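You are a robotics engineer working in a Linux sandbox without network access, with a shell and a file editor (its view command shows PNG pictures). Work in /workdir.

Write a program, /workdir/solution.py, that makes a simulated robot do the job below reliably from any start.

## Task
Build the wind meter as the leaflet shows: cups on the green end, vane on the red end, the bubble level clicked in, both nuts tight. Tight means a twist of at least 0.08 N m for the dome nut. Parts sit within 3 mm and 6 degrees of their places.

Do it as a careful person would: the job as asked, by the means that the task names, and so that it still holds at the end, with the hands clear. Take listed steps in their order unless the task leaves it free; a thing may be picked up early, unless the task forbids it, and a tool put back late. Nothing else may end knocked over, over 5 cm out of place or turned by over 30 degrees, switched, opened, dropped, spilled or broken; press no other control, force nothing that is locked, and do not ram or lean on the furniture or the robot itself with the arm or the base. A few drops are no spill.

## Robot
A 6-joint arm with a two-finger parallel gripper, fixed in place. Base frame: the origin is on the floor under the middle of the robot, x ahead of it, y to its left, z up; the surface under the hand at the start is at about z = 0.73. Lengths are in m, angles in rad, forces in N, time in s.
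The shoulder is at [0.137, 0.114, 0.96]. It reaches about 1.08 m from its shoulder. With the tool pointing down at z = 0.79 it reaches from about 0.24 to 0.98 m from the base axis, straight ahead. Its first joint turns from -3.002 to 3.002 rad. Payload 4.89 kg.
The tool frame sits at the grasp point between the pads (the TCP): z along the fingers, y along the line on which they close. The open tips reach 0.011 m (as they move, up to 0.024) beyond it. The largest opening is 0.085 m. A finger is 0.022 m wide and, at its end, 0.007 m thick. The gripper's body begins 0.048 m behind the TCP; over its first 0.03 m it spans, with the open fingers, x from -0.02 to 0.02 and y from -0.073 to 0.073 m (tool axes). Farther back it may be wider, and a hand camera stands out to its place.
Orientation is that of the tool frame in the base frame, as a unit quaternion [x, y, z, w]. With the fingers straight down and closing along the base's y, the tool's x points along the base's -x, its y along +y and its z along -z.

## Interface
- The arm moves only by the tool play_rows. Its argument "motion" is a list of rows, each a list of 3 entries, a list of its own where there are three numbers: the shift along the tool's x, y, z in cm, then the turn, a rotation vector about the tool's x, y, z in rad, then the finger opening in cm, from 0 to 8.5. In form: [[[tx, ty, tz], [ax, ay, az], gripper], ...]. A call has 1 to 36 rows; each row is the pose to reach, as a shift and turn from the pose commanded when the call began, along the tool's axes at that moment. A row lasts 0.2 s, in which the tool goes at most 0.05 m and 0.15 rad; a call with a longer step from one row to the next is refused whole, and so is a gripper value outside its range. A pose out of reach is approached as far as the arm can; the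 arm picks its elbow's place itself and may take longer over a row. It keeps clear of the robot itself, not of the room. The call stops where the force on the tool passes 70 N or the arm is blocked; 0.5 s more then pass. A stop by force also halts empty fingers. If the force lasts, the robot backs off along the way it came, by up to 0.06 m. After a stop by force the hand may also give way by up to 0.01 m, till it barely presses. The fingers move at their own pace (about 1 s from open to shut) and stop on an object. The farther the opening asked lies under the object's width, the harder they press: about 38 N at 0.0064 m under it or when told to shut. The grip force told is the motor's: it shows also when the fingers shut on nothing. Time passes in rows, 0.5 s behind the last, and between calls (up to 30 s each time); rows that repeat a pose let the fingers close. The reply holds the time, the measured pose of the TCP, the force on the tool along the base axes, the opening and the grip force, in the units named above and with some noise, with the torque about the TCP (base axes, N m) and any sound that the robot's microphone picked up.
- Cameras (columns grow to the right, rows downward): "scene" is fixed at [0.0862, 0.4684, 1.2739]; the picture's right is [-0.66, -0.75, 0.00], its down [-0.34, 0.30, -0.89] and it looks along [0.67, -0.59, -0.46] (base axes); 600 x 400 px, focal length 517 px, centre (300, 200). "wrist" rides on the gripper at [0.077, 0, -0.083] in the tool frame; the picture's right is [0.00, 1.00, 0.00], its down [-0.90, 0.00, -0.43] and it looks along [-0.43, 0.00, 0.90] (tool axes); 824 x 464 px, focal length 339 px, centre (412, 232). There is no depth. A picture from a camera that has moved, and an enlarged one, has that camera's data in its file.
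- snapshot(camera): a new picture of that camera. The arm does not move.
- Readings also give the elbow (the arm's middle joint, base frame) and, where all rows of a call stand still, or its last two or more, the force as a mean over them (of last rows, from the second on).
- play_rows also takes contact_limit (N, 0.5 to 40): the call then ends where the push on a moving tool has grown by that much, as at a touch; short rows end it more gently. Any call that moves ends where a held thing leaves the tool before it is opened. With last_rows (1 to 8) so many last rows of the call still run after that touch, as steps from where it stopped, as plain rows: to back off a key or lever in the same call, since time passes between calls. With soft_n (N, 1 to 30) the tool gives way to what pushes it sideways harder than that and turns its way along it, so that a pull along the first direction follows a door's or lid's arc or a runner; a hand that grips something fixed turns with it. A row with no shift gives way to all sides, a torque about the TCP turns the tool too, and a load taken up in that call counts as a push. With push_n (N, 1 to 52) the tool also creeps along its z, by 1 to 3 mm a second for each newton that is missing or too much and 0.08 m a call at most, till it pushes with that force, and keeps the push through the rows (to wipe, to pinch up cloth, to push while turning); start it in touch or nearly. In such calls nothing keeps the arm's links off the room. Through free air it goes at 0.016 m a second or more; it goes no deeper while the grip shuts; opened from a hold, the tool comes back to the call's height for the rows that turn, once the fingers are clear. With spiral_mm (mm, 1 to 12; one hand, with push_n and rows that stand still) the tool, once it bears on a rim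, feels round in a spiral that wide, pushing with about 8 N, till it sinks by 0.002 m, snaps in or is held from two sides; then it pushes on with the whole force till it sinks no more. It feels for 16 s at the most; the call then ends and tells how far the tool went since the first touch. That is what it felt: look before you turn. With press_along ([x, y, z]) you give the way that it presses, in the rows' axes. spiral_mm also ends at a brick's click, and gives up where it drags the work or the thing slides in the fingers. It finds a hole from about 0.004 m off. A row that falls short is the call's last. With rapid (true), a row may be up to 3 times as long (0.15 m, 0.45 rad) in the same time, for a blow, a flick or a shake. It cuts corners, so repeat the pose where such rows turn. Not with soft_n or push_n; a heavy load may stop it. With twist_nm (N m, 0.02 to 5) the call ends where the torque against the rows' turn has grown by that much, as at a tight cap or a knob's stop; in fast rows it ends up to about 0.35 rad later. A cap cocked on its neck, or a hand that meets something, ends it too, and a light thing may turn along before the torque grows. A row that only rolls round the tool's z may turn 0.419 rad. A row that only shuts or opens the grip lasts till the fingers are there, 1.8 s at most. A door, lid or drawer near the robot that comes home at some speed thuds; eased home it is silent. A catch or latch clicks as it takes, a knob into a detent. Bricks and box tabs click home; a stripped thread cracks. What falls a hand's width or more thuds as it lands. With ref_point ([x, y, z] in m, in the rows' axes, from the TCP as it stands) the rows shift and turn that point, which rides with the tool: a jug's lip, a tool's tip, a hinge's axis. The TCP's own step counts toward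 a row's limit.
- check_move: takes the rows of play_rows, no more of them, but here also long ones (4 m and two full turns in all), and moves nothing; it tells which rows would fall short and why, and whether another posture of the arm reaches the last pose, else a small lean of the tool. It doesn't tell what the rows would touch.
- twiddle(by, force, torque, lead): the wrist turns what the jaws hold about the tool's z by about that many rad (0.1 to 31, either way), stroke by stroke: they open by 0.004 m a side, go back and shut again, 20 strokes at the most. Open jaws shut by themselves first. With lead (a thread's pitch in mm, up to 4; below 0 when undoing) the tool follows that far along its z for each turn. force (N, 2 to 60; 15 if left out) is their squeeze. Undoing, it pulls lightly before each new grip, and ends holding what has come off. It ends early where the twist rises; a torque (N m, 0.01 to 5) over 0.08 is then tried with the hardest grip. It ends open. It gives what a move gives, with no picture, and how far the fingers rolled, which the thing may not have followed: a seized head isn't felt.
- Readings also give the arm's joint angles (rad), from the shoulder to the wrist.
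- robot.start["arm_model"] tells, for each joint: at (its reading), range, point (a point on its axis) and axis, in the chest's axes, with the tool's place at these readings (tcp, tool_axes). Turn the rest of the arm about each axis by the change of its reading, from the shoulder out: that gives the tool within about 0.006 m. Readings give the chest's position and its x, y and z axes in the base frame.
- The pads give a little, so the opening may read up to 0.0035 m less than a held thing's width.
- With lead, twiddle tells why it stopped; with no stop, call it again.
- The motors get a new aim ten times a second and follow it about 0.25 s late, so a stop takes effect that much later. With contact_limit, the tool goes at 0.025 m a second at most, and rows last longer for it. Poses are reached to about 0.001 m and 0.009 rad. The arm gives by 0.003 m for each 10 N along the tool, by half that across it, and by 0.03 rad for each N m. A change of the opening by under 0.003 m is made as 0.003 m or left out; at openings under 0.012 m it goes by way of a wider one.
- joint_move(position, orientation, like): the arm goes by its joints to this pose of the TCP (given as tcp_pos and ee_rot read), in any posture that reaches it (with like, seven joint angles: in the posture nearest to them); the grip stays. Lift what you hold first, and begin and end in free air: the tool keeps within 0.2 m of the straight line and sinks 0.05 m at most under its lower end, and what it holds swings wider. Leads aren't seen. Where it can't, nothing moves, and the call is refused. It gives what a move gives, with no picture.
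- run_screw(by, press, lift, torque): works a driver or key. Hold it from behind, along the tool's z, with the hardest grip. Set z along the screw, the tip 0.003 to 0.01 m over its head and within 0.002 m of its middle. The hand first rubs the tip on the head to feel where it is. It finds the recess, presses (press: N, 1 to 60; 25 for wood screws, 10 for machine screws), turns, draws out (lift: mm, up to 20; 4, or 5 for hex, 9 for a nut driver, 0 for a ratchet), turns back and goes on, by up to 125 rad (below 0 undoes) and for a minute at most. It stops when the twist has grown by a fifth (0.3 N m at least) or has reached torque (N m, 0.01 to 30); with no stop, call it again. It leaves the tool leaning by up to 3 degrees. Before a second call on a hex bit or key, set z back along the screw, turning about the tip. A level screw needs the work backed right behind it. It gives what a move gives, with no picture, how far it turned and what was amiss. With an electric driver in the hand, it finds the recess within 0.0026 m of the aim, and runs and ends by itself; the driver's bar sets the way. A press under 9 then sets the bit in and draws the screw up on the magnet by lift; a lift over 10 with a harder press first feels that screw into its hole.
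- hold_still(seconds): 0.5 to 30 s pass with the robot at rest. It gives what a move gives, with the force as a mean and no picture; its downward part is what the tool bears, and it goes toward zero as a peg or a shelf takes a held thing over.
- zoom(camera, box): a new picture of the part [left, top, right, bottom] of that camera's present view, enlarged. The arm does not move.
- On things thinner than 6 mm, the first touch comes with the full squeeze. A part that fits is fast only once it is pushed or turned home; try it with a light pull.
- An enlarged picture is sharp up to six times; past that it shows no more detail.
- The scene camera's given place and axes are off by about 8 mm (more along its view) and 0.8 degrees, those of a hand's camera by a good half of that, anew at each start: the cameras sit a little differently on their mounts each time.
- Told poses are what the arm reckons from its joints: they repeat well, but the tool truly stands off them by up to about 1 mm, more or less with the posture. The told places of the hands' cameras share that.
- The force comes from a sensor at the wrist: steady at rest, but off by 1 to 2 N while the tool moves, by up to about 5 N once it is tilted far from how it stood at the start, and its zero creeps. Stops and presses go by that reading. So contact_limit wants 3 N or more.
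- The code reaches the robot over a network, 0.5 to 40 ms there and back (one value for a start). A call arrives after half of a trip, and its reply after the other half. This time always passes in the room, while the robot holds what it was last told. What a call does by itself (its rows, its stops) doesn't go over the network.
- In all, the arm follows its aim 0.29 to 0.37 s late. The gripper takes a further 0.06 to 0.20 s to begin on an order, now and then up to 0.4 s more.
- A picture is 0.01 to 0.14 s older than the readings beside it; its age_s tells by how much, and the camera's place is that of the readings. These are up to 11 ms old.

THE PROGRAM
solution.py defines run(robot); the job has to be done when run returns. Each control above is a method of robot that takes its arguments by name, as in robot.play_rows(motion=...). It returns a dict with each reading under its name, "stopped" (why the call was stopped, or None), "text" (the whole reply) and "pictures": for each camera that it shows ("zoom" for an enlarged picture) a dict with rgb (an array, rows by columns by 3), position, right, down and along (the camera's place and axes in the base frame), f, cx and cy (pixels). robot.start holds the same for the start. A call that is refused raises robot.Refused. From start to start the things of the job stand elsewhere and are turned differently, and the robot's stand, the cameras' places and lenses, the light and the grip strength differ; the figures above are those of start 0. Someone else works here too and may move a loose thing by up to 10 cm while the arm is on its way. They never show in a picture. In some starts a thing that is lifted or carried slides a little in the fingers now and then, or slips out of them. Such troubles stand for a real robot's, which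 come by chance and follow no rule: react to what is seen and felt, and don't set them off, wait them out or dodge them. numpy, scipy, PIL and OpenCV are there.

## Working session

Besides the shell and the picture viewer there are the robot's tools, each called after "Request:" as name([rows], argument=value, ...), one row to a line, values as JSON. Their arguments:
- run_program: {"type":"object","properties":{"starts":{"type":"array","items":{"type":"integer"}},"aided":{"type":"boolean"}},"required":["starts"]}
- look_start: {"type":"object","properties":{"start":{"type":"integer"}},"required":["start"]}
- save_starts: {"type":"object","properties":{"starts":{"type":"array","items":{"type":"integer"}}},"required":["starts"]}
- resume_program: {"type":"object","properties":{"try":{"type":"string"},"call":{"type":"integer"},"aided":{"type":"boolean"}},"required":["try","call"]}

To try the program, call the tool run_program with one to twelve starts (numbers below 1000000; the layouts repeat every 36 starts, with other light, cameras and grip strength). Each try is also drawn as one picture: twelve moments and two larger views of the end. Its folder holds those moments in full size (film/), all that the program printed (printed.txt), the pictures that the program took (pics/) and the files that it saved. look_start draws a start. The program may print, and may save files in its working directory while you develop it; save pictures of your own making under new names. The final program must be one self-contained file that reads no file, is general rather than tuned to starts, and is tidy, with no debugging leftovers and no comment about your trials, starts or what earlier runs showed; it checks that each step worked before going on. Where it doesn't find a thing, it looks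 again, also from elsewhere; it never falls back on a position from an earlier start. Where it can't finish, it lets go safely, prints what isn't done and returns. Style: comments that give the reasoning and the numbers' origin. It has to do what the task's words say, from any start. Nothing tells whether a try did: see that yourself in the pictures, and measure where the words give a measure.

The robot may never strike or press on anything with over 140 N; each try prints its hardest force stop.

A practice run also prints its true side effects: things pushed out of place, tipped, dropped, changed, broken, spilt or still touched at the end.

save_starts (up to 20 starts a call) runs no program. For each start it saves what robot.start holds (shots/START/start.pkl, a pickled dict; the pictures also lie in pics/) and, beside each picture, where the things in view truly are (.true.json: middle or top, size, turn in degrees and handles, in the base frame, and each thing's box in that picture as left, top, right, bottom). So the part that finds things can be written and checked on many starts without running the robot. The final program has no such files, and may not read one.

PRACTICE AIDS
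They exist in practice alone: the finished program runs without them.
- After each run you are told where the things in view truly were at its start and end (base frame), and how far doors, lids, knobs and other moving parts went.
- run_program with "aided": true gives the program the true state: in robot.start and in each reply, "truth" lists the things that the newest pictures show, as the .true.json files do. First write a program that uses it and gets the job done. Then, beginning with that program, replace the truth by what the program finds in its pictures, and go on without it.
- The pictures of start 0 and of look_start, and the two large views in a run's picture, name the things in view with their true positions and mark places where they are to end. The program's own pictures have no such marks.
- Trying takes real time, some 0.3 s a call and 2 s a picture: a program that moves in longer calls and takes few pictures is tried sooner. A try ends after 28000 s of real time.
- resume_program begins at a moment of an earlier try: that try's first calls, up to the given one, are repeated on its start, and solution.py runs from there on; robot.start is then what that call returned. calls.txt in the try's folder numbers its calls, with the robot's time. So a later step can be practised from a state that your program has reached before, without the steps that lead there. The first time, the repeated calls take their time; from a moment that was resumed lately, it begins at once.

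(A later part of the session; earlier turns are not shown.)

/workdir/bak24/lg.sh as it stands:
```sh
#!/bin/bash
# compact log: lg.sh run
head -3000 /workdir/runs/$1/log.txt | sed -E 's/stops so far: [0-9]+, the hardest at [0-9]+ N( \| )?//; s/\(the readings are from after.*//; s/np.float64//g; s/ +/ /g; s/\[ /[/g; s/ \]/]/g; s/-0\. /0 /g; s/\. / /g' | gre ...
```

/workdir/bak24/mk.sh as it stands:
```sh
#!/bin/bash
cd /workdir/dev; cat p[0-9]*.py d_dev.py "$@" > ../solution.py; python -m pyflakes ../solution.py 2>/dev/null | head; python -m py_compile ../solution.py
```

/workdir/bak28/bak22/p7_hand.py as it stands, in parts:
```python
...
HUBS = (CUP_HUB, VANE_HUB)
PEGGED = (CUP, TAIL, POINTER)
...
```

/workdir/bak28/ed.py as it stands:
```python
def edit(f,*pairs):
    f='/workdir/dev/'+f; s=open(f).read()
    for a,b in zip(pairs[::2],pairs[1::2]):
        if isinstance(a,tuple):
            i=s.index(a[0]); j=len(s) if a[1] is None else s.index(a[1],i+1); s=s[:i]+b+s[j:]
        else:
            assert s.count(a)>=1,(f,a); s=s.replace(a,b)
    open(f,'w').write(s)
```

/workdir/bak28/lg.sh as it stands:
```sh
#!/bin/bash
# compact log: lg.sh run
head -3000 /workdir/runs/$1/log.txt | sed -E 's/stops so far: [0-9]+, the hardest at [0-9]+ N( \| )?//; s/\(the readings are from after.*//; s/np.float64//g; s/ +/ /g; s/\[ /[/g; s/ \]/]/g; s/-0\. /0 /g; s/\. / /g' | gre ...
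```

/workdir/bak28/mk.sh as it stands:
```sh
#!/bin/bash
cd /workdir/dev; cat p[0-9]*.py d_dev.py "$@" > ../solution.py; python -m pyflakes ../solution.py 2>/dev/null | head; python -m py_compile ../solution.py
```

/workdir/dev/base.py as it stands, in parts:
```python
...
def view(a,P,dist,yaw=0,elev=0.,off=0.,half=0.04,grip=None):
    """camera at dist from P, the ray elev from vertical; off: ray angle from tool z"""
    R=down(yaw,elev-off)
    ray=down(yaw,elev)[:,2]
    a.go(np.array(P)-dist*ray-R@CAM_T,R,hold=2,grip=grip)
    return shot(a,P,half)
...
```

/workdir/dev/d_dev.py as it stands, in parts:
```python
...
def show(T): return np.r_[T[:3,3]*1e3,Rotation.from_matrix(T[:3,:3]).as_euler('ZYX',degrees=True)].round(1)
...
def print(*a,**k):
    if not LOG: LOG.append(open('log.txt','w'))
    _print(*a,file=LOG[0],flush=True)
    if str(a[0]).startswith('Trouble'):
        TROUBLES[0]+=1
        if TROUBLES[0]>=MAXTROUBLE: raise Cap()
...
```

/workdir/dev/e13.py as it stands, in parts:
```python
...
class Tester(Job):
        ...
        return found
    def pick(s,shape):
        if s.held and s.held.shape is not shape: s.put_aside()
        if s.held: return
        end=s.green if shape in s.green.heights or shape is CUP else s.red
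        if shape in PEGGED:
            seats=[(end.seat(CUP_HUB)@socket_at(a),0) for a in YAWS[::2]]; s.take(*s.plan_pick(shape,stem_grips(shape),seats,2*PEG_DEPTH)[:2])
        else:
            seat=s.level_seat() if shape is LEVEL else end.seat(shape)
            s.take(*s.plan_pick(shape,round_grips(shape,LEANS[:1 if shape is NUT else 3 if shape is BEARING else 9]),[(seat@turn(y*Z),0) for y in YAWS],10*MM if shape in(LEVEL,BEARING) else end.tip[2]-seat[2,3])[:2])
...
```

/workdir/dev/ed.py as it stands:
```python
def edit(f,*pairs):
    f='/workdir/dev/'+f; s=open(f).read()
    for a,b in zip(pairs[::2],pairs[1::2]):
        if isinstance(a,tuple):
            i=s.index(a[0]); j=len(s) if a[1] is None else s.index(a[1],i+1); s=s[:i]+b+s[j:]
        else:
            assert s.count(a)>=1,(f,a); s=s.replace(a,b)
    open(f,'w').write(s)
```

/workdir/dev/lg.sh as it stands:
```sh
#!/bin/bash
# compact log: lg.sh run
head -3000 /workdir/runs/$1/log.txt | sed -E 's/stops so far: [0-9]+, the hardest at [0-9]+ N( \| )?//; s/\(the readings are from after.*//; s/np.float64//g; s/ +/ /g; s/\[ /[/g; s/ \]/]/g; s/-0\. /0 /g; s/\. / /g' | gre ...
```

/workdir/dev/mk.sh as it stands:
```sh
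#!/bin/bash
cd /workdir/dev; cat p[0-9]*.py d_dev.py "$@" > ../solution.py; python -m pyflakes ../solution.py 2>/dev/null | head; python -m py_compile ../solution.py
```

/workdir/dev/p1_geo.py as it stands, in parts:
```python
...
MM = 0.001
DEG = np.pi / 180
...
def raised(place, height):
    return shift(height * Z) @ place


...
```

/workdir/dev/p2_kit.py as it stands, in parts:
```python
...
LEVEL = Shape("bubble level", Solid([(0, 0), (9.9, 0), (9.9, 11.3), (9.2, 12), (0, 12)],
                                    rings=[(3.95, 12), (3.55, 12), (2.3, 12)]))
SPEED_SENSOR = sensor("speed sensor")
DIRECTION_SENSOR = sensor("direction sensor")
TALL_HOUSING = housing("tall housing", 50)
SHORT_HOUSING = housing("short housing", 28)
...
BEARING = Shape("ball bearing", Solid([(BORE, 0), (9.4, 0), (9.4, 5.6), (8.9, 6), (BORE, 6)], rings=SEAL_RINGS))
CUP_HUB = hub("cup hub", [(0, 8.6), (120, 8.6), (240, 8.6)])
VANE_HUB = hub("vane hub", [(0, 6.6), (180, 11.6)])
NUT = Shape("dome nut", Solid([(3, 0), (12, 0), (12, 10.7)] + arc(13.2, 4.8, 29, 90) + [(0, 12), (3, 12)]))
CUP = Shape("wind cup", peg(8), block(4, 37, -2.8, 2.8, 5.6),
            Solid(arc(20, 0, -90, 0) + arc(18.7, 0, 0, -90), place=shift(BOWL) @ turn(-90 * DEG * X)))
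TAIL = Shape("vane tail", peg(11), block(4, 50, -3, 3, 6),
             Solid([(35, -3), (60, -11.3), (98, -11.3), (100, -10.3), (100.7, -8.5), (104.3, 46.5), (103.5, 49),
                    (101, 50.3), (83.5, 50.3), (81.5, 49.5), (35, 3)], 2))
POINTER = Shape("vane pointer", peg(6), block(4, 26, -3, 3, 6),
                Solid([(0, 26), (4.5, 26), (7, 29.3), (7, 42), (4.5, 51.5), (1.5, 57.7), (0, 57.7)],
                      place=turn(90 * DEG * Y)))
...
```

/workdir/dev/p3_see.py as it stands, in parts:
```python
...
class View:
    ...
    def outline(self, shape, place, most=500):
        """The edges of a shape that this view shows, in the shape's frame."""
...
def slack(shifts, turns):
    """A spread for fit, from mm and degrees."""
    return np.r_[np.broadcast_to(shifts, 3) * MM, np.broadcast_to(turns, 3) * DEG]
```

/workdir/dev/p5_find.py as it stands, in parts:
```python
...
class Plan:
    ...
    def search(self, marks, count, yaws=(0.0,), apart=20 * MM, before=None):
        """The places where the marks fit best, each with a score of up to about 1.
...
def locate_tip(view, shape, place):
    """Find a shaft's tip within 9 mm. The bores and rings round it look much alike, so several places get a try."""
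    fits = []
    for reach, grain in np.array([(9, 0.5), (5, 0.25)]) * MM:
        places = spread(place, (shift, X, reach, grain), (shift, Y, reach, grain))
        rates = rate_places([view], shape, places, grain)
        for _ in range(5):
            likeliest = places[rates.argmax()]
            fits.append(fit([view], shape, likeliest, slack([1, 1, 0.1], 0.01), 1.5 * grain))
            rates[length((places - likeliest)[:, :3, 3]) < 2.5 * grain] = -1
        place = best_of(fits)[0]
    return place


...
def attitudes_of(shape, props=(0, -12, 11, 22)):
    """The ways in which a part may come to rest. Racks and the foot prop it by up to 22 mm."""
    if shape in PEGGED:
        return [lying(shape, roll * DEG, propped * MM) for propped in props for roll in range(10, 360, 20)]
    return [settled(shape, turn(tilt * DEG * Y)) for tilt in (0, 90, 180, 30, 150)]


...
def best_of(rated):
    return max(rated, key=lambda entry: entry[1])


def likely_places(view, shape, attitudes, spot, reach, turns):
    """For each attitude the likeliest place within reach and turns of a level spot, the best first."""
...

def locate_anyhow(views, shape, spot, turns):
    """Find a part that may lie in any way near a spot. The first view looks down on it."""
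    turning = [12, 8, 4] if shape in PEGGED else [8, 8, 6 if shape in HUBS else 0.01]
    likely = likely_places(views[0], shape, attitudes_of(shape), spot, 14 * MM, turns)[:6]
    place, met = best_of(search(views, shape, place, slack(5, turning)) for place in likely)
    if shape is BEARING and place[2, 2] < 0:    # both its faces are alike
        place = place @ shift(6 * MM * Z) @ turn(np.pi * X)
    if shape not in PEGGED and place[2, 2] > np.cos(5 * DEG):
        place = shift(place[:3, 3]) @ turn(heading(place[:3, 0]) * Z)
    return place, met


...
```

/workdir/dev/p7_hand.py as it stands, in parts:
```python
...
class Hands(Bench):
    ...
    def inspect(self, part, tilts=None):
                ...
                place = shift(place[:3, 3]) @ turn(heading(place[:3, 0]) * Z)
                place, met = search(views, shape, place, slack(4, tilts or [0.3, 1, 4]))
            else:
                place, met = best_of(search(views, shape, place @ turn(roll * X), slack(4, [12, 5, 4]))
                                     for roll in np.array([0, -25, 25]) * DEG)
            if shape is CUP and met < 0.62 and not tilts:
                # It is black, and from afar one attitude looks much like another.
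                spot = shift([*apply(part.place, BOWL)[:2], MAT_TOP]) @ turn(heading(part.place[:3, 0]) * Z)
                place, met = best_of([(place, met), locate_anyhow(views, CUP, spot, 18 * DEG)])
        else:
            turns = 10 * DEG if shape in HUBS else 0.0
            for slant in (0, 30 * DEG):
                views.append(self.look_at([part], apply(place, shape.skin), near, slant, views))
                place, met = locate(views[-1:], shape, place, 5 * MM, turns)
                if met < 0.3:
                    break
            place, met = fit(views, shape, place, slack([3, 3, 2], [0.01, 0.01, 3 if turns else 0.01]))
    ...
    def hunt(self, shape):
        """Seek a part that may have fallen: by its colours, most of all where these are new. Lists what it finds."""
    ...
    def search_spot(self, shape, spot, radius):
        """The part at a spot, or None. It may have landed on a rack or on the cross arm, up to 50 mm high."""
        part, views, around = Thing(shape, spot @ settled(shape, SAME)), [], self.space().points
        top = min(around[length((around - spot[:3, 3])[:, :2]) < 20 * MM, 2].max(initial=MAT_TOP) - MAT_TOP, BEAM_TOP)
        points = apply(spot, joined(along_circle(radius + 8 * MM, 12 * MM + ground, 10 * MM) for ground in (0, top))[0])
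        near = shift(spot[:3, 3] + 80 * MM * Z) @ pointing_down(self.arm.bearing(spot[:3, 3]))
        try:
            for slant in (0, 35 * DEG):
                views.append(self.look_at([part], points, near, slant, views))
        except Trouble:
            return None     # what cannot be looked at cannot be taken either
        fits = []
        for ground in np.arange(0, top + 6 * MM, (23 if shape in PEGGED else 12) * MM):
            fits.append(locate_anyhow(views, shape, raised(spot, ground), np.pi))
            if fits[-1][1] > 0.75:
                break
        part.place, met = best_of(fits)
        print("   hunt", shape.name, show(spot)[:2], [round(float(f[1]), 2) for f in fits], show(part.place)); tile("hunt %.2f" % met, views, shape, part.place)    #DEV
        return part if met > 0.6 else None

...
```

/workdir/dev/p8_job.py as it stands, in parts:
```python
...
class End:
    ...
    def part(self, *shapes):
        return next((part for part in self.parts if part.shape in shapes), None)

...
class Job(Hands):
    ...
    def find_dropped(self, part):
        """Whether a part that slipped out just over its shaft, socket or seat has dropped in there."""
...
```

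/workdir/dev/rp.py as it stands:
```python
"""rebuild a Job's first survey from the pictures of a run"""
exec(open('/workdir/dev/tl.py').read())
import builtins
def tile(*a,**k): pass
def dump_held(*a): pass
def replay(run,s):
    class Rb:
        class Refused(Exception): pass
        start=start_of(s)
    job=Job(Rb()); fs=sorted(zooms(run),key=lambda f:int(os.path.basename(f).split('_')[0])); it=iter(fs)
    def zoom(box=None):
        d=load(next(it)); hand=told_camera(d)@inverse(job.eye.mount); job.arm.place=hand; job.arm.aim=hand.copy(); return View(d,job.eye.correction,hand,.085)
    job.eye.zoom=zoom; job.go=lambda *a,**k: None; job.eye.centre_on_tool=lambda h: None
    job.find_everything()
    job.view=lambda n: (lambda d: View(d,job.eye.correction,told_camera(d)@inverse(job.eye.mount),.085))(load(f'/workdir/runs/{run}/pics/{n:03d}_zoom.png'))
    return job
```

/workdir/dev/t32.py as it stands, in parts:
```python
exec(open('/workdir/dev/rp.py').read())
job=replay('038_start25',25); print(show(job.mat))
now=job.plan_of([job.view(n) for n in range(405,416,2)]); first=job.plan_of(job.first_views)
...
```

```bash
cd /workdir/dev; cat >> e13.py <<'E'
ORDERS={-.381:[(CUP_HUB,'rail foot'),(NUT,'rail shaft'),(BEARING,'rack foot'),(TAIL,'near'),(SHORT_HOUSING,'rail'),(CUP,'foot rail'),(SPEED_SENSOR,'beam'),(LEVEL,'rail'),(POINTER,'beam'),(VANE_HUB,'shaft'),(TALL_HOUSING,'near')],
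        -.1288:[(VANE_HUB,'rail beam'),(CUP,'beam shaft'),(BEARING,'rail shaft'),(POINTER,'rack'),(TALL_HOUSING,'rack'),(NUT,'foot rack'),(CUP_HUB,'shaft rack'),(DIRECTION_SENSOR,'rail'),(TAIL,'foot'),(LEVEL,'foot'),(SHORT_HOUSING,'near')]}
E
./mk.sh e13.py; cat > t34.py <<'E'
exec(open('/workdir/dev/rp.py').read())
job=replay('038_start25',25)
vs=[job.view(n) for n in range(405,416,2)]; job.overview=lambda *a: vs
job.things=[t for t in job.things if t.shape is not CUP_HUB]
looks=iter([vs[5],vs[0]]*9); job.look_at=lambda *a,**k: next(looks)
t=time.time(); r=job.hunt(CUP_HUB); print(r and show(r[0].place),time.time()-t)
E
python t34.py
```

```text
   stock 22 [('dome nut', np.float64(0.38)), ('bubble le', np.float64(0.31))]
   calibration [-2.81  0.89 16.84  0.31  0.25 -0.3 ] 0.06
   stock 22 [('bubble le', np.float64(0.34))]
   spots [(0.78, [736.0, -331.0]), (0.26, [751.0, 149.0]), (0.22, [938.0, -193.0]), (0.22, [561.0, 159.0]), (0.22, [686.0, -95.0]), (0.21, [760.0, -307.0])]
   hunt cup hub [ 736.11 -331.03] [0.84] [ 733.99 -328.81  777.18 -147.03    0.58  178.74]
[ 733.99 -328.81  777.18 -147.03    0.58  178.74] 4.502125024795532
```

```bash
cd /workdir/dev; python - <<'E'
from ed import edit
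edit('p5_find.py',
('''def locate_anyhow(views, shape, spot, turns):''','''    if shape is BEARING and place[2, 2] < 0:'''),
'''def locate_anyhow(views, shape, spots, turns):
    """Find a part that may lie in any way near one of the spots. The first view looks down on it."""
    turning = [12, 8, 4] if shape in PEGGED else [8, 8, 6 if shape in HUBS else 0.01]
    fits = [search(views, shape, place, slack(5, turning))
            for spot in spots for place in likely_places(views[0], shape, attitudes_of(shape), spot, 14 * MM, turns)[:6]]
    # A round part's plain underside fits on its top too, so there the length of edge met beyond chance decides.
    place, met = best_of(fits) if shape in PEGGED else max(
        fits, key=lambda entry: (entry[1] - 0.35) * sum(len(view.outline(shape, entry[0], 9999)[0]) for view in views))
    locate_anyhow.fits = fits    #DEV
''')
edit('p7_hand.py',
'locate_anyhow(views, CUP, spot, 18 * DEG)','locate_anyhow(views, CUP, [spot], 18 * DEG)',
('''        fits = []
        for ground in np.arange(0, top''','''        return part if met > 0.6 else None'''),
'''        grounds = np.arange(0, top + 6 * MM, (23 if shape in PEGGED else 12) * MM)
        part.place, met = locate_anyhow(views, shape, [raised(spot, ground) for ground in grounds], np.pi)
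        print("   hunt", shape.name, show(spot)[:2], round(top / MM), round(met, 2), show(part.place)); tile("hunt %.2f" % met, views, shape, part.place)    #DEV
''')
E
grep -n "locate_anyhow" *.py | grep -v "^t[0-9]"; cat >> t34.py <<'E'
for p,m in locate_anyhow.fits: print(round(m,2),show(p),sum(len(v.outline(CUP_HUB,p,9999)[0]) for v in (vs[5],vs[0])))
E
python t34.py
```

```text
p5_find.py:263:def locate_anyhow(views, shape, spots, turns):
p5_find.py:271:    locate_anyhow.fits = fits    #DEV
p7_hand.py:219:                place, met = best_of([(place, met), locate_anyhow(views, CUP, [spot], 18 * DEG)])
p7_hand.py:266:        part.place, met = locate_anyhow(views, shape, [raised(spot, ground) for ground in grounds], np.pi)
   stock 22 [('dome nut', np.float64(0.38)), ('bubble le', np.float64(0.31))]
   calibration [-2.81  0.89 16.84  0.31  0.25 -0.3 ] 0.06
   stock 22 [('bubble le', np.float64(0.34))]
   spots [(0.78, [736.0, -331.0]), (0.26, [751.0, 149.0]), (0.22, [938.0, -193.0]), (0.22, [561.0, 159.0]), (0.22, [686.0, -95.0]), (0.21, [760.0, -307.0])]
   hunt cup hub [ 736.11 -331.03] 23 0.77 [ 733.84 -328.45  761.82 -116.08    0.      0.  ]
[ 733.84 -328.45  761.82 -116.08    0.      0.  ] 12.957778453826904
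0.84 [ 733.99 -328.81  777.18 -147.03    0.58  178.74] 131
0.82 [ 733.97 -328.89  777.36  -69.84    1.76 -179.53] 136
0.77 [ 733.84 -328.45  761.82 -116.08    0.75   -1.03] 255
0.77 [ 733.81 -328.47  761.78 -116.07    0.59   -1.09] 255
0.33 [ 751.88 -337.7   752.88   90.3    82.82  -53.71] 146
0.82 [ 734.   -328.89  777.24  137.21   -1.9   178.69] 134
0.82 [ 733.97 -328.97  777.33  -89.58    2.58  179.68] 134
0.77 [ 733.82 -328.49  761.83 -116.08    0.57   -1.02] 254
0.77 [ 733.82 -328.46  761.84 -116.03    0.73   -1.07] 255
0.44 [ 731.04 -325.19  769.6   140.74   53.32  167.54] 146
0.81 [ 733.96 -328.87  777.41   72.96   -1.55 -179.38] 132
0.83 [ 733.96 -328.98  777.41  -90.02    2.36  179.21] 132
0.78 [ 733.85 -328.48  761.91  123.98   -1.08   -0.19] 246
0.77 [ 733.83 -328.46  761.87 -116.04    0.76   -1.04] 255
0.42 [ 744.78 -335.32  786.23  112.     82.07 -160.39] 136
```

```bash
cd /workdir/dev; python - <<'E'
from ed import edit
edit('e13.py','''    def pick(s,shape):''','''    def find_dropped(s,part): return False
    def pick(s,shape):''')
E
./mk.sh e13.py; python chk.py | grep -v "unused local"
```

```text
unused globals {'BOSS_WIDTH', 'os', 'run', 'resume_state'}
unused methods []
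longest 240 prints ['print("   mount", np.linalg.lstsq(matrix, np.concatenate([offset for _, offset in hands]), rcond=None)[0] / MM)    #DEV', 'print("   calibration", show(correction), round(residue * 1e3, 2))    #DEV', 'print("   grip", round(best[0], 1), show(best[1][0].hand), best[1][1])    #DEV', 'print("   seen", shape.name, round(met, 2), show(place), "moved", show(inverse(part.place) @ place)); tile("seen", views, shape, place)    #DEV', 'print("   spots", [(round(float(score), 2), show(spot)[:2].round().tolist()) for score, spot in found[:6]])    #DEV', 'print("   hunt", shape.name, show(spot)[:2], round(top / MM), round(met, 2), show(part.place)); tile("hunt %.2f" % met, views, shape, part.place)    #DEV', 'print("   took", round(arm.width * 1e3, 1), arm.force, show(inverse(hand) @ arm.place))    #DEV', 'print("   gripped", show(inverse(part.place) @ place)); tile("gripped", [view], shape, place)    #DEV', 'print("   in hand", round(met, 2), show(inverse(frame) @ stayed), round(better, 2), show(inverse(frame) @ moved), round(arm.width * 1e3, 1))    #DEV', 'print("   SLID"); tile("slid %.2f" % better, [view], shape, moved)    #DEV', 'print("   lay nearer", part.shape.name, show(part.place), show(places[choice[1]][0]), show(choice[0].on(part)))    #DEV', 'print("   drag", show(first), show(last))    #DEV', 'print("   drag touch", show(inverse(first) @ arm.place), arm.force)    #DEV', 'print("   lowered", show(inverse(seat) @ arm.place @ self.held.place), arm.force)    #DEV', 'print("      rub %.1f" % ((arm.place[2, 3] - height) / MM), arm.force)    #DEV', 'print("   stock", len(self.things), [(t.shape.name[:9], round(t.score, 2)) for t in self.things if t.score < 0.45])    #DEV', 'print("   again", len(self.loose), "of", len(self.wanted), [(t.shape.name[:9], round(t.score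, 2)) for t in self.loose if t.score < 0.45])    #DEV', 'print("   tip", round(met, 2), show(place)[:3], "moved", (place[:3, 3] - end.tip) / MM); tile("tip", views, shape, place)    #DEV', 'print("   rotor", round(met, 2), show(place), "moved", show(inverse(hub.place) @ place)); tile("rotor", views, hub.shape if len(end.filled) < len(end.sockets) else whole, place)    #DEV', 'print("   dropped", shape.name, round(met, 2), show(inverse(seat) @ place)); tile("dropped %.2f" % met, views, shape, place)    #DEV', 'print("      push %.1f" % (short / MM), arm.force - arm.zero, (arm.place[:3, 3] - first) @ inward / MM, arm.width, re.findall("ft_torque: (.*)", arm.told)[-1:])    #DEV', 'print("      eased", load, arm.place[:3, 3] / MM, arm.width)    #DEV', 'print("   tips touch %.1f" % ((arm.place[2, 3] - hand[2, 3]) / MM), arm.width)    #DEV', 'print("   turned", np.degrees(angle), arm.width, arm.force, re.findall("ft_torque.*", arm.told)[-2:])    #DEV', 'print("   bring", way, np.degrees([veer, turned]))    #DEV', 'print("   dragged", show(inverse(changes[-1] @ hand) @ arm.place), arm.force)    #DEV', 'print("   started", round(met, 2), show(seen), show(inverse(view.hand @ self.held.place) @ seen)); tile("started", [view], BEARING, seen)    #DEV', 'print("   stroke", threaded, np.degrees(angle), (face - end.tip) / MM)    #DEV', 'print("      drawn", arm.force - arm.zero, arm.width)    #DEV', 'print("   bearing", round(met, 2), show(inverse(seat) @ bearing.place)); tile("bearing", [view], BEARING, bearing.place)    #DEV', 'print("   sits", show(off))    #DEV', 'print("   off north %.1f" % np.degrees(angle))    #DEV', 'print("   nut touch", show(inverse(seat) @ arm.place @ self.held.place))    #DEV', 'print("   nut", round(met, 2), round(turned, 1), stopped, show(inverse(end.seat(NUT))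 @ nut.place)); tile("nut", views, NUT, nut.place)    #DEV', 'print(f"Trouble: {trouble}")', 'print(f"Done: {steps.pop(0)[0]}.")', 'print("The wind meter is built.")', 'print(f"Giving up, as {trouble}. Not done: {\'; \'.join(step[0] for step in steps)}.")', 'print(f"The hand stays where it is, as {trouble}.")', "print('CAP REACHED'); raise Cap()", "print('      [%d %s]'%(s.n,k),re.sub('the force on the tool changed.*?tool got','CONTACT',' | '.join(extra))[:300])", 'print(*a,**k):', 'print(*a,file=LOG[0],flush=True)', "print('      tile',TILES[0],label)", "print('resumed',best); job=load_state(best[1],spy); Thing.score=1.0", "print('DROP',shape.name,kind,show(arm.place@s.held.place),'call',arm.robot.n); arm.loaded=False", "print(f'Trouble: {t}'); last=t", "print('##',shape.name,'call',spy.n,'t',spy.clock,'wall',round(time.monotonic()-T0)); job.others=[]; job.arm.told=''", "print('RESULT not picked',shape.name,e); continue", "print('throw failed',e)", "print('RESULT',shape.name,kind,res,'troubles',TROUBLES[0]-tr,'calls',n0,spy.n,'wall',round(time.monotonic()-t0),where[:4])", "print('put aside failed',e)", "print('again',e)", "print('GAVE UP',e)", "print('CAP'); return", "print(traceback.format_exc()); _print('CRASH'); return"]
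```

Request:
run_program(starts=[23,25], aided=true)

```text
start 23: the program ran to its end; ended at 1308 s after 563 calls; force stops 1, the hardest at 83 N; side effects: none; picture: runs/040_start23/film.png
truly, at the start (base frame, m): cross arm on its foot middle [0.762, 0.007, 0.806], turned 82.0 degrees; speed sensor middle [0.882, -0.116, 0.742], turned -58.0 degrees; tall housing middle [0.633, -0.031, 0.763], turned -152.0 degrees; ball bearing middle [0.653, 0.155, 0.752], turned -90.0 degrees; cup hub middle [0.583, 0.193, 0.749], turned -83.0 degrees; wind cup middle [0.916, 0.314, 0.742], turned -137.0 degrees; wind cup middle [0.852, 0.282, 0.746], turned 102.0 degrees; wind cup middle [0.703, 0.261, 0.744], turned -149.0 degrees; direction sensor middle [0.579, -0.235, 0.742], turned -15.0 degrees; short housing middle [0.916, -0.274, 0.752], turned -170.0 degrees; ball bearing middle [0.653, -0.205, 0.752], turned -90.0 degrees; vane hub middle [0.667, -0.432, 0.749], turned -142.0 degrees; vane tail middle [0.756, -0.29, 0.783], turned -90.0 degrees; vane pointer middle [0.831, -0.267, 0.761], turned -90.0 degrees; dome nut middle [0.584, 0.04, 0.747], turned 83.0 degrees; dome nut middle [0.636, -0.37, 0.747], turned -173.0 degrees
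truly, at the end (base frame, m): cross arm on its foot middle [0.762, 0.001, 0.806], turned 80.0 degrees; speed sensor middle [0.882, -0.116, 0.742], turned -58.0 degrees; tall housing middle [0.632, -0.03, 0.763], turned -152.0 degrees; ball bearing middle [0.653, 0.155, 0.752], turned -90.0 degrees; cup hub middle [0.648, 0.077, 0.749], turned 87.0 degrees; wind cup middle [0.916, 0.314, 0.742], turned -137.0 degrees; wind cup middle [0.852, 0.282, 0.746], turned 102.0 degrees; wind cup middle [0.703, 0.261, 0.744], turned -149.0 degrees; direction sensor middle [0.579, -0.235, 0.742], turned -15.0 degrees; short housing middle [0.916, -0.274, 0.752], turned -170.0 degrees; ball bearing middle [0.798, -0.306, 0.747], turned -38.0 degrees; vane hub middle [0.667, -0.432, 0.749], turned -142.0 degrees; vane tail middle [0.756, -0.29, 0.783], turned -90.0 degrees; vane pointer middle [0.831, -0.267, 0.761], turned -90.0 degrees; dome nut middle [0.647, -0.298, 0.747], turned -138.0 degrees; dome nut middle [0.636, -0.37, 0.747], turned -173.0 degrees
solution.py:2146: UserWarning: Gimbal lock detected. Setting third angle to zero since it is not possible to uniquely determine all angles.
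  if not any(self.lay_nearer(part) for part in parts):

start 25: the program ran to its end; ended at 1717 s after 559 calls; force stops 1, the hardest at 82 N; side effects: none; picture: runs/040_start25/film.png
truly, at the start (base frame, m): cross arm on its foot middle [0.718, -0.125, 0.806], turned -90.0 degrees; speed sensor middle [0.809, -0.253, 0.742], turned 76.0 degrees; tall housing middle [0.647, 0.215, 0.763], turned -70.0 degrees; ball bearing middle [0.603, 0.055, 0.752], turned -90.0 degrees; cup hub middle [0.545, 0.056, 0.749], turned -125.0 degrees; wind cup middle [0.839, 0.192, 0.744], turned 103.0 degrees; wind cup middle [0.75, 0.126, 0.764], turned 90.0 degrees; wind cup middle [0.665, 0.159, 0.745], turned -157.0 degrees; direction sensor middle [0.868, -0.189, 0.742], turned 42.0 degrees; short housing middle [0.558, -0.253, 0.752], turned 5.0 degrees; ball bearing middle [0.603, -0.305, 0.752], turned -90.0 degrees; vane hub middle [0.792, -0.462, 0.749], turned 43.0 degrees; vane tail middle [0.706, -0.39, 0.783], turned -90.0 degrees; vane pointer middle [0.781, -0.367, 0.761], turned -90.0 degrees; dome nut middle [0.522, -0.047, 0.747], turned 26.0 degrees; dome nut middle [0.592, -0.486, 0.747], turned -24.0 degrees
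truly, at the end (base frame, m): cross arm on its foot middle [0.719, -0.124, 0.806], turned -89.0 degrees; speed sensor middle [0.809, -0.253, 0.742], turned 76.0 degrees; tall housing middle [0.647, 0.215, 0.763], turned -70.0 degrees; ball bearing middle [0.603, 0.055, 0.752], turned -90.0 degrees; cup hub middle [0.545, 0.056, 0.749], turned -125.0 degrees; wind cup middle [0.839, 0.192, 0.744], turned 103.0 degrees; wind cup middle [0.745, -0.082, 0.75], turned 101.0 degrees; wind cup middle [0.665, 0.159, 0.745], turned -157.0 degrees; direction sensor middle [0.868, -0.189, 0.742], turned 42.0 degrees; short housing middle [0.558, -0.253, 0.752], turned 5.0 degrees; ball bearing middle [0.719, -0.244, 0.741], turned 118.0 degrees; vane hub middle [0.59, -0.15, 0.749], turned 60.0 degrees; vane tail middle [0.706, -0.389, 0.783], turned -90.0 degrees; vane pointer middle [0.806, -0.451, 0.744], turned 86.0 degrees; dome nut middle [0.522, -0.047, 0.747], turned 26.0 degrees; dome nut middle [0.592, -0.486, 0.747], turned -24.0 degrees
```

```bash
cd /workdir/dev; for r in 040_start23 040_start25; do echo == $r; ./lg.sh $r 190 | grep -E "^##|DROP|RESULT|Trouble|hunt|spots|CAP|failed|lay nearer|drag |stopped|Error|force" | grep -v CONTACT; done
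```

```text
== 040_start23
## cup hub call 29 t 78.0 wall 95
DROP cup hub rail [814.1 -225.2 888.1 37.3 0 -0.] call 40
RESULT cup hub rail ok troubles 0 calls 42 66 wall 60 [(0.799, -0.115, 0.749), (0.798, -0.115, 0.749)]
DROP cup hub foot [754.4 -33.3 886.9 -54.4 0 -0.] call 67
 spots [(0.92, [667.0, -57.0]), (0.25, [729.0, 5.0]), (0.21, [739.0, 39.0]), (0.18, [912.0, 477.0]), (0.18, [959.0, 23.0]), (0.17, [914.0, 419.0])]
 hunt cup hub [666.7 -57.1] 0 0.83 [662.2 -59.3 760.4 -102.5 22.7 174.5]
 lay nearer cup hub [662.3 -59.2 760.4 -81.3 23.1 -177.2] [630.9 296.6 759 151.1 90 0.] [652.5 -50.9 773.1 117.8 30 164.2]
 lay nearer cup hub [631.5 293.7 757.7 -118.8 72.9 90.2] [621.3 326.9 738 -161.7 0 0.] [608 307.1 767.4 153.5 50 -176.8]
RESULT cup hub foot ok troubles 0 calls 69 141 wall 132 [(0.663, -0.055, 0.751), (0.662, -0.055, 0.751), (0.622, 0.299, 0.788), (0.622, 0.299, 0.759)]
## dome nut call 147 t 330.8 wall 331
DROP dome nut rail [768.5 181.3 858.1 -0.1 0.1 -0.] call 158
 spots [(0.59, [770.0, 181.0]), (0.12, [778.0, 205.0]), (0.1, [895.0, -491.0]), (0.09, [794.0, 173.0]), (0.07, [899.0, -517.0]), (0.06, [985.0, -89.0])]
 hunt dome nut [770.4 181.1] 23 0.75 [768.7 181.1 772.5 -43.3 -1 179.6]
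 lay nearer dome nut [768.7 181.4 772.4 -43.3 -1 179.6] [622.7 -307.1 750 94.9 90 0.] [758.2 191.4 787.9 137 41 -179.5]
 lay nearer dome nut [623 -307.5 753.5 -106.1 89.9 158.9] [622 -298.1 738 139.9 0 0.] [620.9 -282.7 770.9 95 40.1 -179.9]
Trouble: the fingers missed the dome nut
 spots [(0.62, [625.0, -307.0]), (0.12, [901.0, -495.0]), (0.08, [897.0, -529.0]), (0.07, [1030.0, 127.0]), (0.06, [985.0, -89.0]), (0.05, [1014.0, 69.0])]
 hunt dome nut [625 -307.1] 18 0.78 [622.7 -299 749.4 93.6 89.9 178.7]
 lay nearer dome nut [622.3 -298.9 749.2 93.6 89.9 178.7] [622 -298.1 738 -85.1 0 0.] [624.6 -325.3 763.4 94.9 -50.1 180.]
RESULT dome nut rail ok troubles 1 calls 160 270 wall 221 [(0.636, -0.37, 0.747), (0.769, 0.181, 0.771), (0.769, 0.182, 0.771), (0.624, -0.306, 0.777)]
DROP dome nut shaft [773.1 97.2 886.3 -85.2 0 -0.1] call 271
 spots [(0.28, [770.0, 111.0]), (0.21, [764.0, 73.0]), (0.12, [796.0, 111.0]), (0.1, [800.0, 73.0]), (0.09, [895.0, -491.0]), (0.08, [1030.0, 127.0])]
 hunt dome nut [770.5 111.1] 50 0.66 [770.6 97 802.1 75.2 -0.5 177.4]
 lay nearer dome nut [771.4 96.7 800.3 75.2 -0.5 177.4] [622.7 -307.1 750 94.9 90 0.] [767 83 815.9 -102.6 40.5 -176.6]
 lay nearer dome nut [624.6 -305.8 749.3 170.4 89.7 75.4] [622 -298.1 738 139.9 0 0.] [622.6 -281.1 766.7 95.3 39.9 -179.6]
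 [332 play_rows] stopped in row 3: the held thing left the tool; the commanded pose is now the measured one
Trouble: the part slipped out of the fingers
Trouble: the dome nut is not where it was
 spots [(0.63, [627.0, -307.0]), (0.17, [641.0, -369.0]), (0.16, [897.0, -499.0]), (0.11, [895.0, -529.0]), (0.06, [1028.0, 125.0]), (0.05, [1014.0, 69.0])]
 hunt dome nut [627 -307.1] 0 0.83 [622.4 -298.9 749.1 -67.2 89.6 -0.2]
 lay nearer dome nut [622.3 -298.8 749.5 -67.2 89.6 -0.2] [622 -298.1 738 -85.1 0 0.] [632.6 -323.1 764 112.9 -49.6 -180.]
RESULT dome nut shaft ok troubles 2 calls 273 404 wall 282 [(0.636, -0.37, 0.747), (0.623, -0.297, 0.747), (0.772, 0.097, 0.799), (0.77, 0.089, 0.799)]
## ball bearing call 410 t 886.6 wall 863
DROP ball bearing rack [826.4 -289.5 872.6 0 0 -0.] call 421
 spots [(1.06, [755.0, -255.0]), (1.04, [765.0, -309.0]), (1.03, [755.0, -291.0]), (0.97, [835.0, -263.0]), (0.93, [827.0, -287.0]), (0.87, [1031.0, -515.0])]
 hunt ball bearing [754.9 -255.] 30 0.39 [757.8 -265.6 759.4 179.3 87 -0.9]
 hunt ball bearing [765 -308.9] 50 0.78 [757.7 -280.5 763.4 179.4 83.4 -1.]
Trouble: the ball bearing is not where it was
 spots [(1.05, [755.0, -255.0]), (1.04, [765.0, -309.0]), (1.03, [755.0, -283.0]), (0.96, [1031.0, -515.0]), (0.94, [835.0, -263.0]), (0.93, [829.0, -291.0])]
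 hunt ball bearing [765 -308.9] 50 0.64 [757.3 -281.6 761.5 179.2 83.8 -0.9]
Trouble: the ball bearing is not where it was
 spots [(1.03, [765.0, -309.0]), (0.99, [755.0, -283.0]), (0.95, [835.0, -263.0]), (0.95, [829.0, -289.0]), (0.94, [1031.0, -515.0]), (0.91, [755.0, -255.0])]
 hunt ball bearing [765 -308.9] 50 0.59 [757.5 -281.4 761.2 175.6 84.8 -4.2]
 hunt ball bearing [754.9 -283.] 50 0.49 [757.9 -280.4 759.5 179.3 87 -0.9]
 hunt ball bearing [834.9 -262.9] 33 0.58 [828.8 -257.7 758.1 -0.6 82.8 -0.9]
Trouble: the ball bearing is not where it was
 spots [(1.04, [765.0, -309.0]), (1.04, [755.0, -255.0]), (1.03, [755.0, -291.0]), (0.99, [835.0, -263.0]), (0.97, [829.0, -289.0]), (0.86, [765.0, -273.0])]
 hunt ball bearing [828.9 -288.9] 33 0.39 [827.1 -278.3 772.9 -10.6 55.9 -6.9]
 [563 play_rows] stopped in row 27: the force on the tool passed its limit at 83 N 
Trouble: there is no free way for the arm
RESULT ball bearing rack LOST there is no free way for the arm troubles 4 calls 423 563 wall 426 [(0.653, 0.155, 0.752), (0.798, -0.306, 0.747)]
## vane tail call 563 t 1308.5 wall 1303
Trouble: there is no free way for the arm
Trouble: there is no free way for the arm
Trouble: there is no free way for the arm
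Trouble: there is no free way for the arm
Trouble: there is no free way for the arm
RESULT not picked vane tail there is no free way for the arm
## short housing call 563 t 1308.5 wall 1305
Trouble: there is no free way for the arm
Trouble: there is no free way for the arm
Trouble: there is no free way for the arm
Trouble: there is no free way for the arm
Trouble: there is no free way for the arm
RESULT not picked short housing there is no free way for the arm
## wind cup call 563 t 1308.5 wall 1308
Trouble: there is no free way for the arm
Trouble: there is no free way for the arm
Trouble: there is no free way for the arm
Trouble: there is no free way for the arm
Trouble: there is no free way for the arm
RESULT not picked wind cup there is no free way for the arm
## speed sensor call 563 t 1308.5 wall 1310
Trouble: there is no free way for the arm
Trouble: there is no free way for the arm
Trouble: there is no free way for the arm
Trouble: there is no free way for the arm
Trouble: there is no free way for the arm
RESULT not picked speed sensor there is no free way for the arm
## bubble level call 563 t 1308.5 wall 1313
Trouble: there is no free way for the arm
Trouble: there is no free way for the arm
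Trouble: there is no free way for the arm
Trouble: there is no free way for the arm
Trouble: there is no free way for the arm
RESULT not picked bubble level there is no free way for the arm
## vane pointer call 563 t 1308.5 wall 1316
Trouble: there is no free way for the arm
Trouble: there is no free way for the arm
Trouble: there is no free way for the arm
Trouble: there is no free way for the arm
Trouble: there is no free way for the arm
RESULT not picked vane pointer there is no free way for the arm
## vane hub call 563 t 1308.5 wall 1318
Trouble: there is no free way for the arm
Trouble: there is no free way for the arm
Trouble: there is no free way for the arm
Trouble: there is no free way for the arm
Trouble: there is no free way for the arm
RESULT not picked vane hub there is no free way for the arm
## tall housing call 563 t 1308.5 wall 1321
Trouble: there is no free way for the arm
Trouble: there is no free way for the arm
Trouble: there is no free way for the arm
Trouble: there is no free way for the arm
Trouble: there is no free way for the arm
RESULT not picked tall housing there is no free way for the arm
== 040_start25
## vane hub call 29 t 80.7 wall 96
DROP vane hub rail [748.2 76.4 869.8 42.7 0.2 0.3] call 40
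RESULT vane hub rail ok troubles 0 calls 42 66 wall 64 [(0.752, -0.003, 0.749), (0.753, -0.003, 0.749)]
DROP vane hub beam [713.3 -208.2 856.2 24.9 -0.1 -0.1] call 67
 spots [(0.35, [704.0, -213.0]), (0.31, [781.0, 359.0]), (0.25, [730.0, -235.0]), (0.23, [805.0, 335.0]), (0.19, [803.0, 385.0]), (0.18, [778.0, 301.0])]
 hunt vane hub [703.9 -213.1] 50 0.67 [714 -207.5 789.6 24.1 0 0.]
RESULT vane hub beam ok troubles 0 calls 69 109 wall 99 [(0.715, -0.207, 0.801)]
## wind cup call 115 t 310.7 wall 311
DROP wind cup beam [713.2 -120.9 880.7 89.4 0.7 3.6] call 126
 spots [(0.58, [746.0, -61.0]), (0.16, [750.0, -133.0]), (0.13, [938.0, -193.0]), (0.12, [682.0, -109.0]), (0.1, [855.0, 379.0]), (0.09, [962.0, -333.0])]
 hunt wind cup [745.8 -61.1] 50 0.44 [752.3 -116.9 757.4 100.9 3.8 104.6]
 hunt wind cup [749.8 -133.1] 50 0.28 [736 -194.7 776.3 92.2 9.7 8.5]
 hunt wind cup [937.9 -192.9] 50 0.33 [934.5 -147.5 775.4 -81.1 29.5 27.3]
Trouble: the wind cup is not where it was
 spots [(0.58, [746.0, -61.0]), (0.17, [750.0, -133.0]), (0.14, [682.0, -109.0]), (0.13, [938.0, -193.0]), (0.1, [855.0, 377.0]), (0.1, [962.0, -335.0])]
 hunt wind cup [681.8 -109.1] 13 0.36 [700.2 -46.2 765.9 -89.6 -7.8 0.2]
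 hunt wind cup [855.4 377.] 0 0.15 [858.8 327.2 755.8 90.7 2.8 -6.5]
 hunt wind cup [962 -334.9] 50 0.36 [961 -390.9 760.7 101.1 -19.2 -19.6]
Trouble: the wind cup is not where it was
 spots [(0.58, [746.0, -61.0]), (0.17, [750.0, -133.0]), (0.13, [938.0, -193.0]), (0.13, [682.0, -109.0]), (0.1, [962.0, -333.0]), (0.1, [863.0, 375.0])]
 [238 play_rows] stopped in row 32: the force on the tool passed its limit at 82 N 
 hunt wind cup [786 -369.] 33 0.35 [791.2 -322 744.5 -98.9 -11.8 17.4]
 hunt wind cup [921.5 331.1] 0 0.16 [875.4 320.8 754.7 32.9 12.2 120.5]
Trouble: the wind cup is not where it was
 spots [(0.59, [746.0, -61.0]), (0.23, [750.0, -133.0]), (0.19, [682.0, -109.0]), (0.14, [938.0, -193.0]), (0.1, [962.0, -331.0]), (0.1, [857.0, 379.0])]
 hunt wind cup [857.5 307.] 0 0.31 [789.9 286.4 730.5 1.4 -23.8 177.9]
 hunt wind cup [745.8 -61.1] 50 0.46 [752.2 -117.1 757.6 100.9 3.6 104.7]
 hunt wind cup [749.8 -133.1] 50 0.27 [735.8 -195.1 775.9 92.2 9.9 8.5]
Trouble: the wind cup is not where it was
RESULT wind cup beam LOST the wind cup is not where it was troubles 4 calls 128 294 wall 805 [(0.839, 0.192, 0.744), (0.665, 0.159, 0.745), (0.745, -0.082, 0.75)]
## ball bearing call 294 t 993.4 wall 1141
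DROP ball bearing rail [776.1 -328.2 868.6 0.2 -0.1 0.] call 305
 spots [(1.05, [750.0, 143.0]), (1.04, [706.0, -379.0]), (1.03, [708.0, -401.0]), (1.01, [784.0, -357.0]), (1.01, [710.0, -359.0]), (0.88, [778.0, -387.0])]
 hunt ball bearing [749.6 142.9] 5 0.28 [772.8 151.7 736.8 -133.7 15.9 3.1]
 hunt ball bearing [706 -379.1] 50 0.48 [702.5 -380.2 759.4 0.9 84.7 0.7]
 hunt ball bearing [708 -401.1] 50 0.52 [702.1 -380.7 760 -0.8 87.6 -0.8]
Trouble: the ball bearing is not in sight
 spots [(1.08, [750.0, 147.0]), (1.04, [706.0, -379.0]), (1.04, [786.0, -361.0]), (1.03, [716.0, -409.0]), (0.99, [710.0, -359.0]), (0.83, [778.0, -389.0])]
 hunt ball bearing [786 -361.] 33 0.6 [777.7 -344.5 758.8 0.6 85 1.1]
 drag [784.8 -344.1 793.8 0 10 180.] [824.8 -344.1 793.8 0 10 180.]
 drag touch [1.2 -0.5 1.9 -0.2 -0.1 0.1] [-1.2 -0.6 0.5]
 spots [(1.12, [750.0, 147.0]), (1.04, [706.0, -379.0]), (1.02, [786.0, -361.0]), (1.01, [716.0, -409.0]), (1.0, [706.0, -359.0]), (0.96, [780.0, -389.0])]
 hunt ball bearing [786 -361.] 33 0.85 [778.5 -347.8 741.3 3.8 88.6 -2.]
Trouble: the ball bearing is not where it was
 spots [(1.08, [750.0, 147.0]), (1.05, [706.0, -379.0]), (1.04, [716.0, -407.0]), (1.03, [782.0, -363.0]), (0.99, [706.0, -359.0]), (0.98, [780.0, -389.0])]
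 hunt ball bearing [782 -363.] 33 0.46 [787.5 -379.2 757.8 -153.8 85.5 28.]
 hunt ball bearing [706 -359.1] 33 0.53 [702.4 -366.5 759.2 -0.8 87 -0.8]
 hunt ball bearing [780 -389.] 33 0.43 [774.5 -378.7 769.5 3.6 86.6 -1.9]
Trouble: the ball bearing is not in sight
 spots [(1.11, [750.0, 147.0]), (1.04, [706.0, -379.0]), (1.02, [716.0, -409.0]), (0.99, [786.0, -361.0]), (0.99, [706.0, -359.0]), (0.95, [780.0, -389.0])]
 hunt ball bearing [703.8 -59.1] 50 0.35 [696.7 -61.8 780.8 0.9 87.4 0.6]
 hunt ball bearing [747.6 126.9] 5 0.43 [760.9 112.4 748.3 -90.8 85.2 -0.8]
 hunt ball bearing [733.8 -57.1] 50 0.35 [734.6 -54.6 780.2 1.3 66.2 0.3]
Trouble: the ball bearing is not where it was
RESULT ball bearing rail LOST the ball bearing is not where it was troubles 4 calls 307 488 wall 499 [(0.603, 0.055, 0.752), (0.719, -0.244, 0.741)]
## vane pointer call 488 t 1532.4 wall 1658
DROP vane pointer rack [774 -343.1 884.6 -88.2 -0.3 0.] call 499
 [525 play_rows] stopped in row 3: the held thing left the tool; the commanded pose is now the measured one
Trouble: the part slipped out of the fingers
 spots [(0.4, [800.0, -437.0]), (0.18, [730.0, -251.0]), (0.16, [812.0, -627.0]), (0.12, [724.0, -199.0]), (0.11, [978.0, -209.0]), (0.1, [806.0, -489.0])]
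 hunt vane pointer [800.1 -437.] 33 0.7 [799.7 -477.9 743.6 86.2 0.3 -73.5]
Trouble: there is no free way for the arm
Trouble: there is no free way for the arm
Trouble: there is no free way for the arm
RESULT vane pointer rack LOST there is no free way for the arm troubles 4 calls 501 559 wall 154 [(0.8, -0.451, 0.744), (0.801, -0.451, 0.744), (0.806, -0.451, 0.744)]
## tall housing call 559 t 1716.9 wall 1828
Trouble: there is no free way for the arm
Trouble: there is no free way for the arm
Trouble: there is no free way for the arm
Trouble: there is no free way for the arm
Trouble: there is no free way for the arm
RESULT not picked tall housing there is no free way for the arm
## dome nut call 559 t 1716.9 wall 1828
Trouble: there is no free way for the arm
Trouble: there is no free way for the arm
Trouble: there is no free way for the arm
Trouble: there is no free way for the arm
Trouble: there is no free way for the arm
RESULT not picked dome nut there is no free way for the arm
## cup hub call 559 t 1716.9 wall 1829
Trouble: there is no free way for the arm
Trouble: there is no free way for the arm
Trouble: there is no free way for the arm
Trouble: there is no free way for the arm
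Trouble: there is no free way for the arm
RESULT not picked cup hub there is no free way for the arm
## direction sensor call 559 t 1716.9 wall 1829
Trouble: there is no free way for the arm
Trouble: there is no free way for the arm
Trouble: there is no free way for the arm
Trouble: there is no free way for the arm
Trouble: there is no free way for the arm
RESULT not picked direction sensor there is no free way for the arm
## vane tail call 559 t 1716.9 wall 1829
Trouble: there is no free way for the arm
Trouble: there is no free way for the arm
Trouble: there is no free way for the arm
Trouble: there is no free way for the arm
Trouble: there is no free way for the arm
RESULT not picked vane tail there is no free way for the arm
## bubble level call 559 t 1716.9 wall 1830
Trouble: there is no free way for the arm
Trouble: there is no free way for the arm
Trouble: there is no free way for the arm
Trouble: there is no free way for the arm
Trouble: there is no free way for the arm
RESULT not picked bubble level there is no free way for the arm
## short housing call 559 t 1716.9 wall 1830
Trouble: there is no free way for the arm
Trouble: there is no free way for the arm
Trouble: there is no free way for the arm
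Trouble: there is no free way for the arm
Trouble: there is no free way for the arm
RESULT not picked short housing there is no free way for the arm
```

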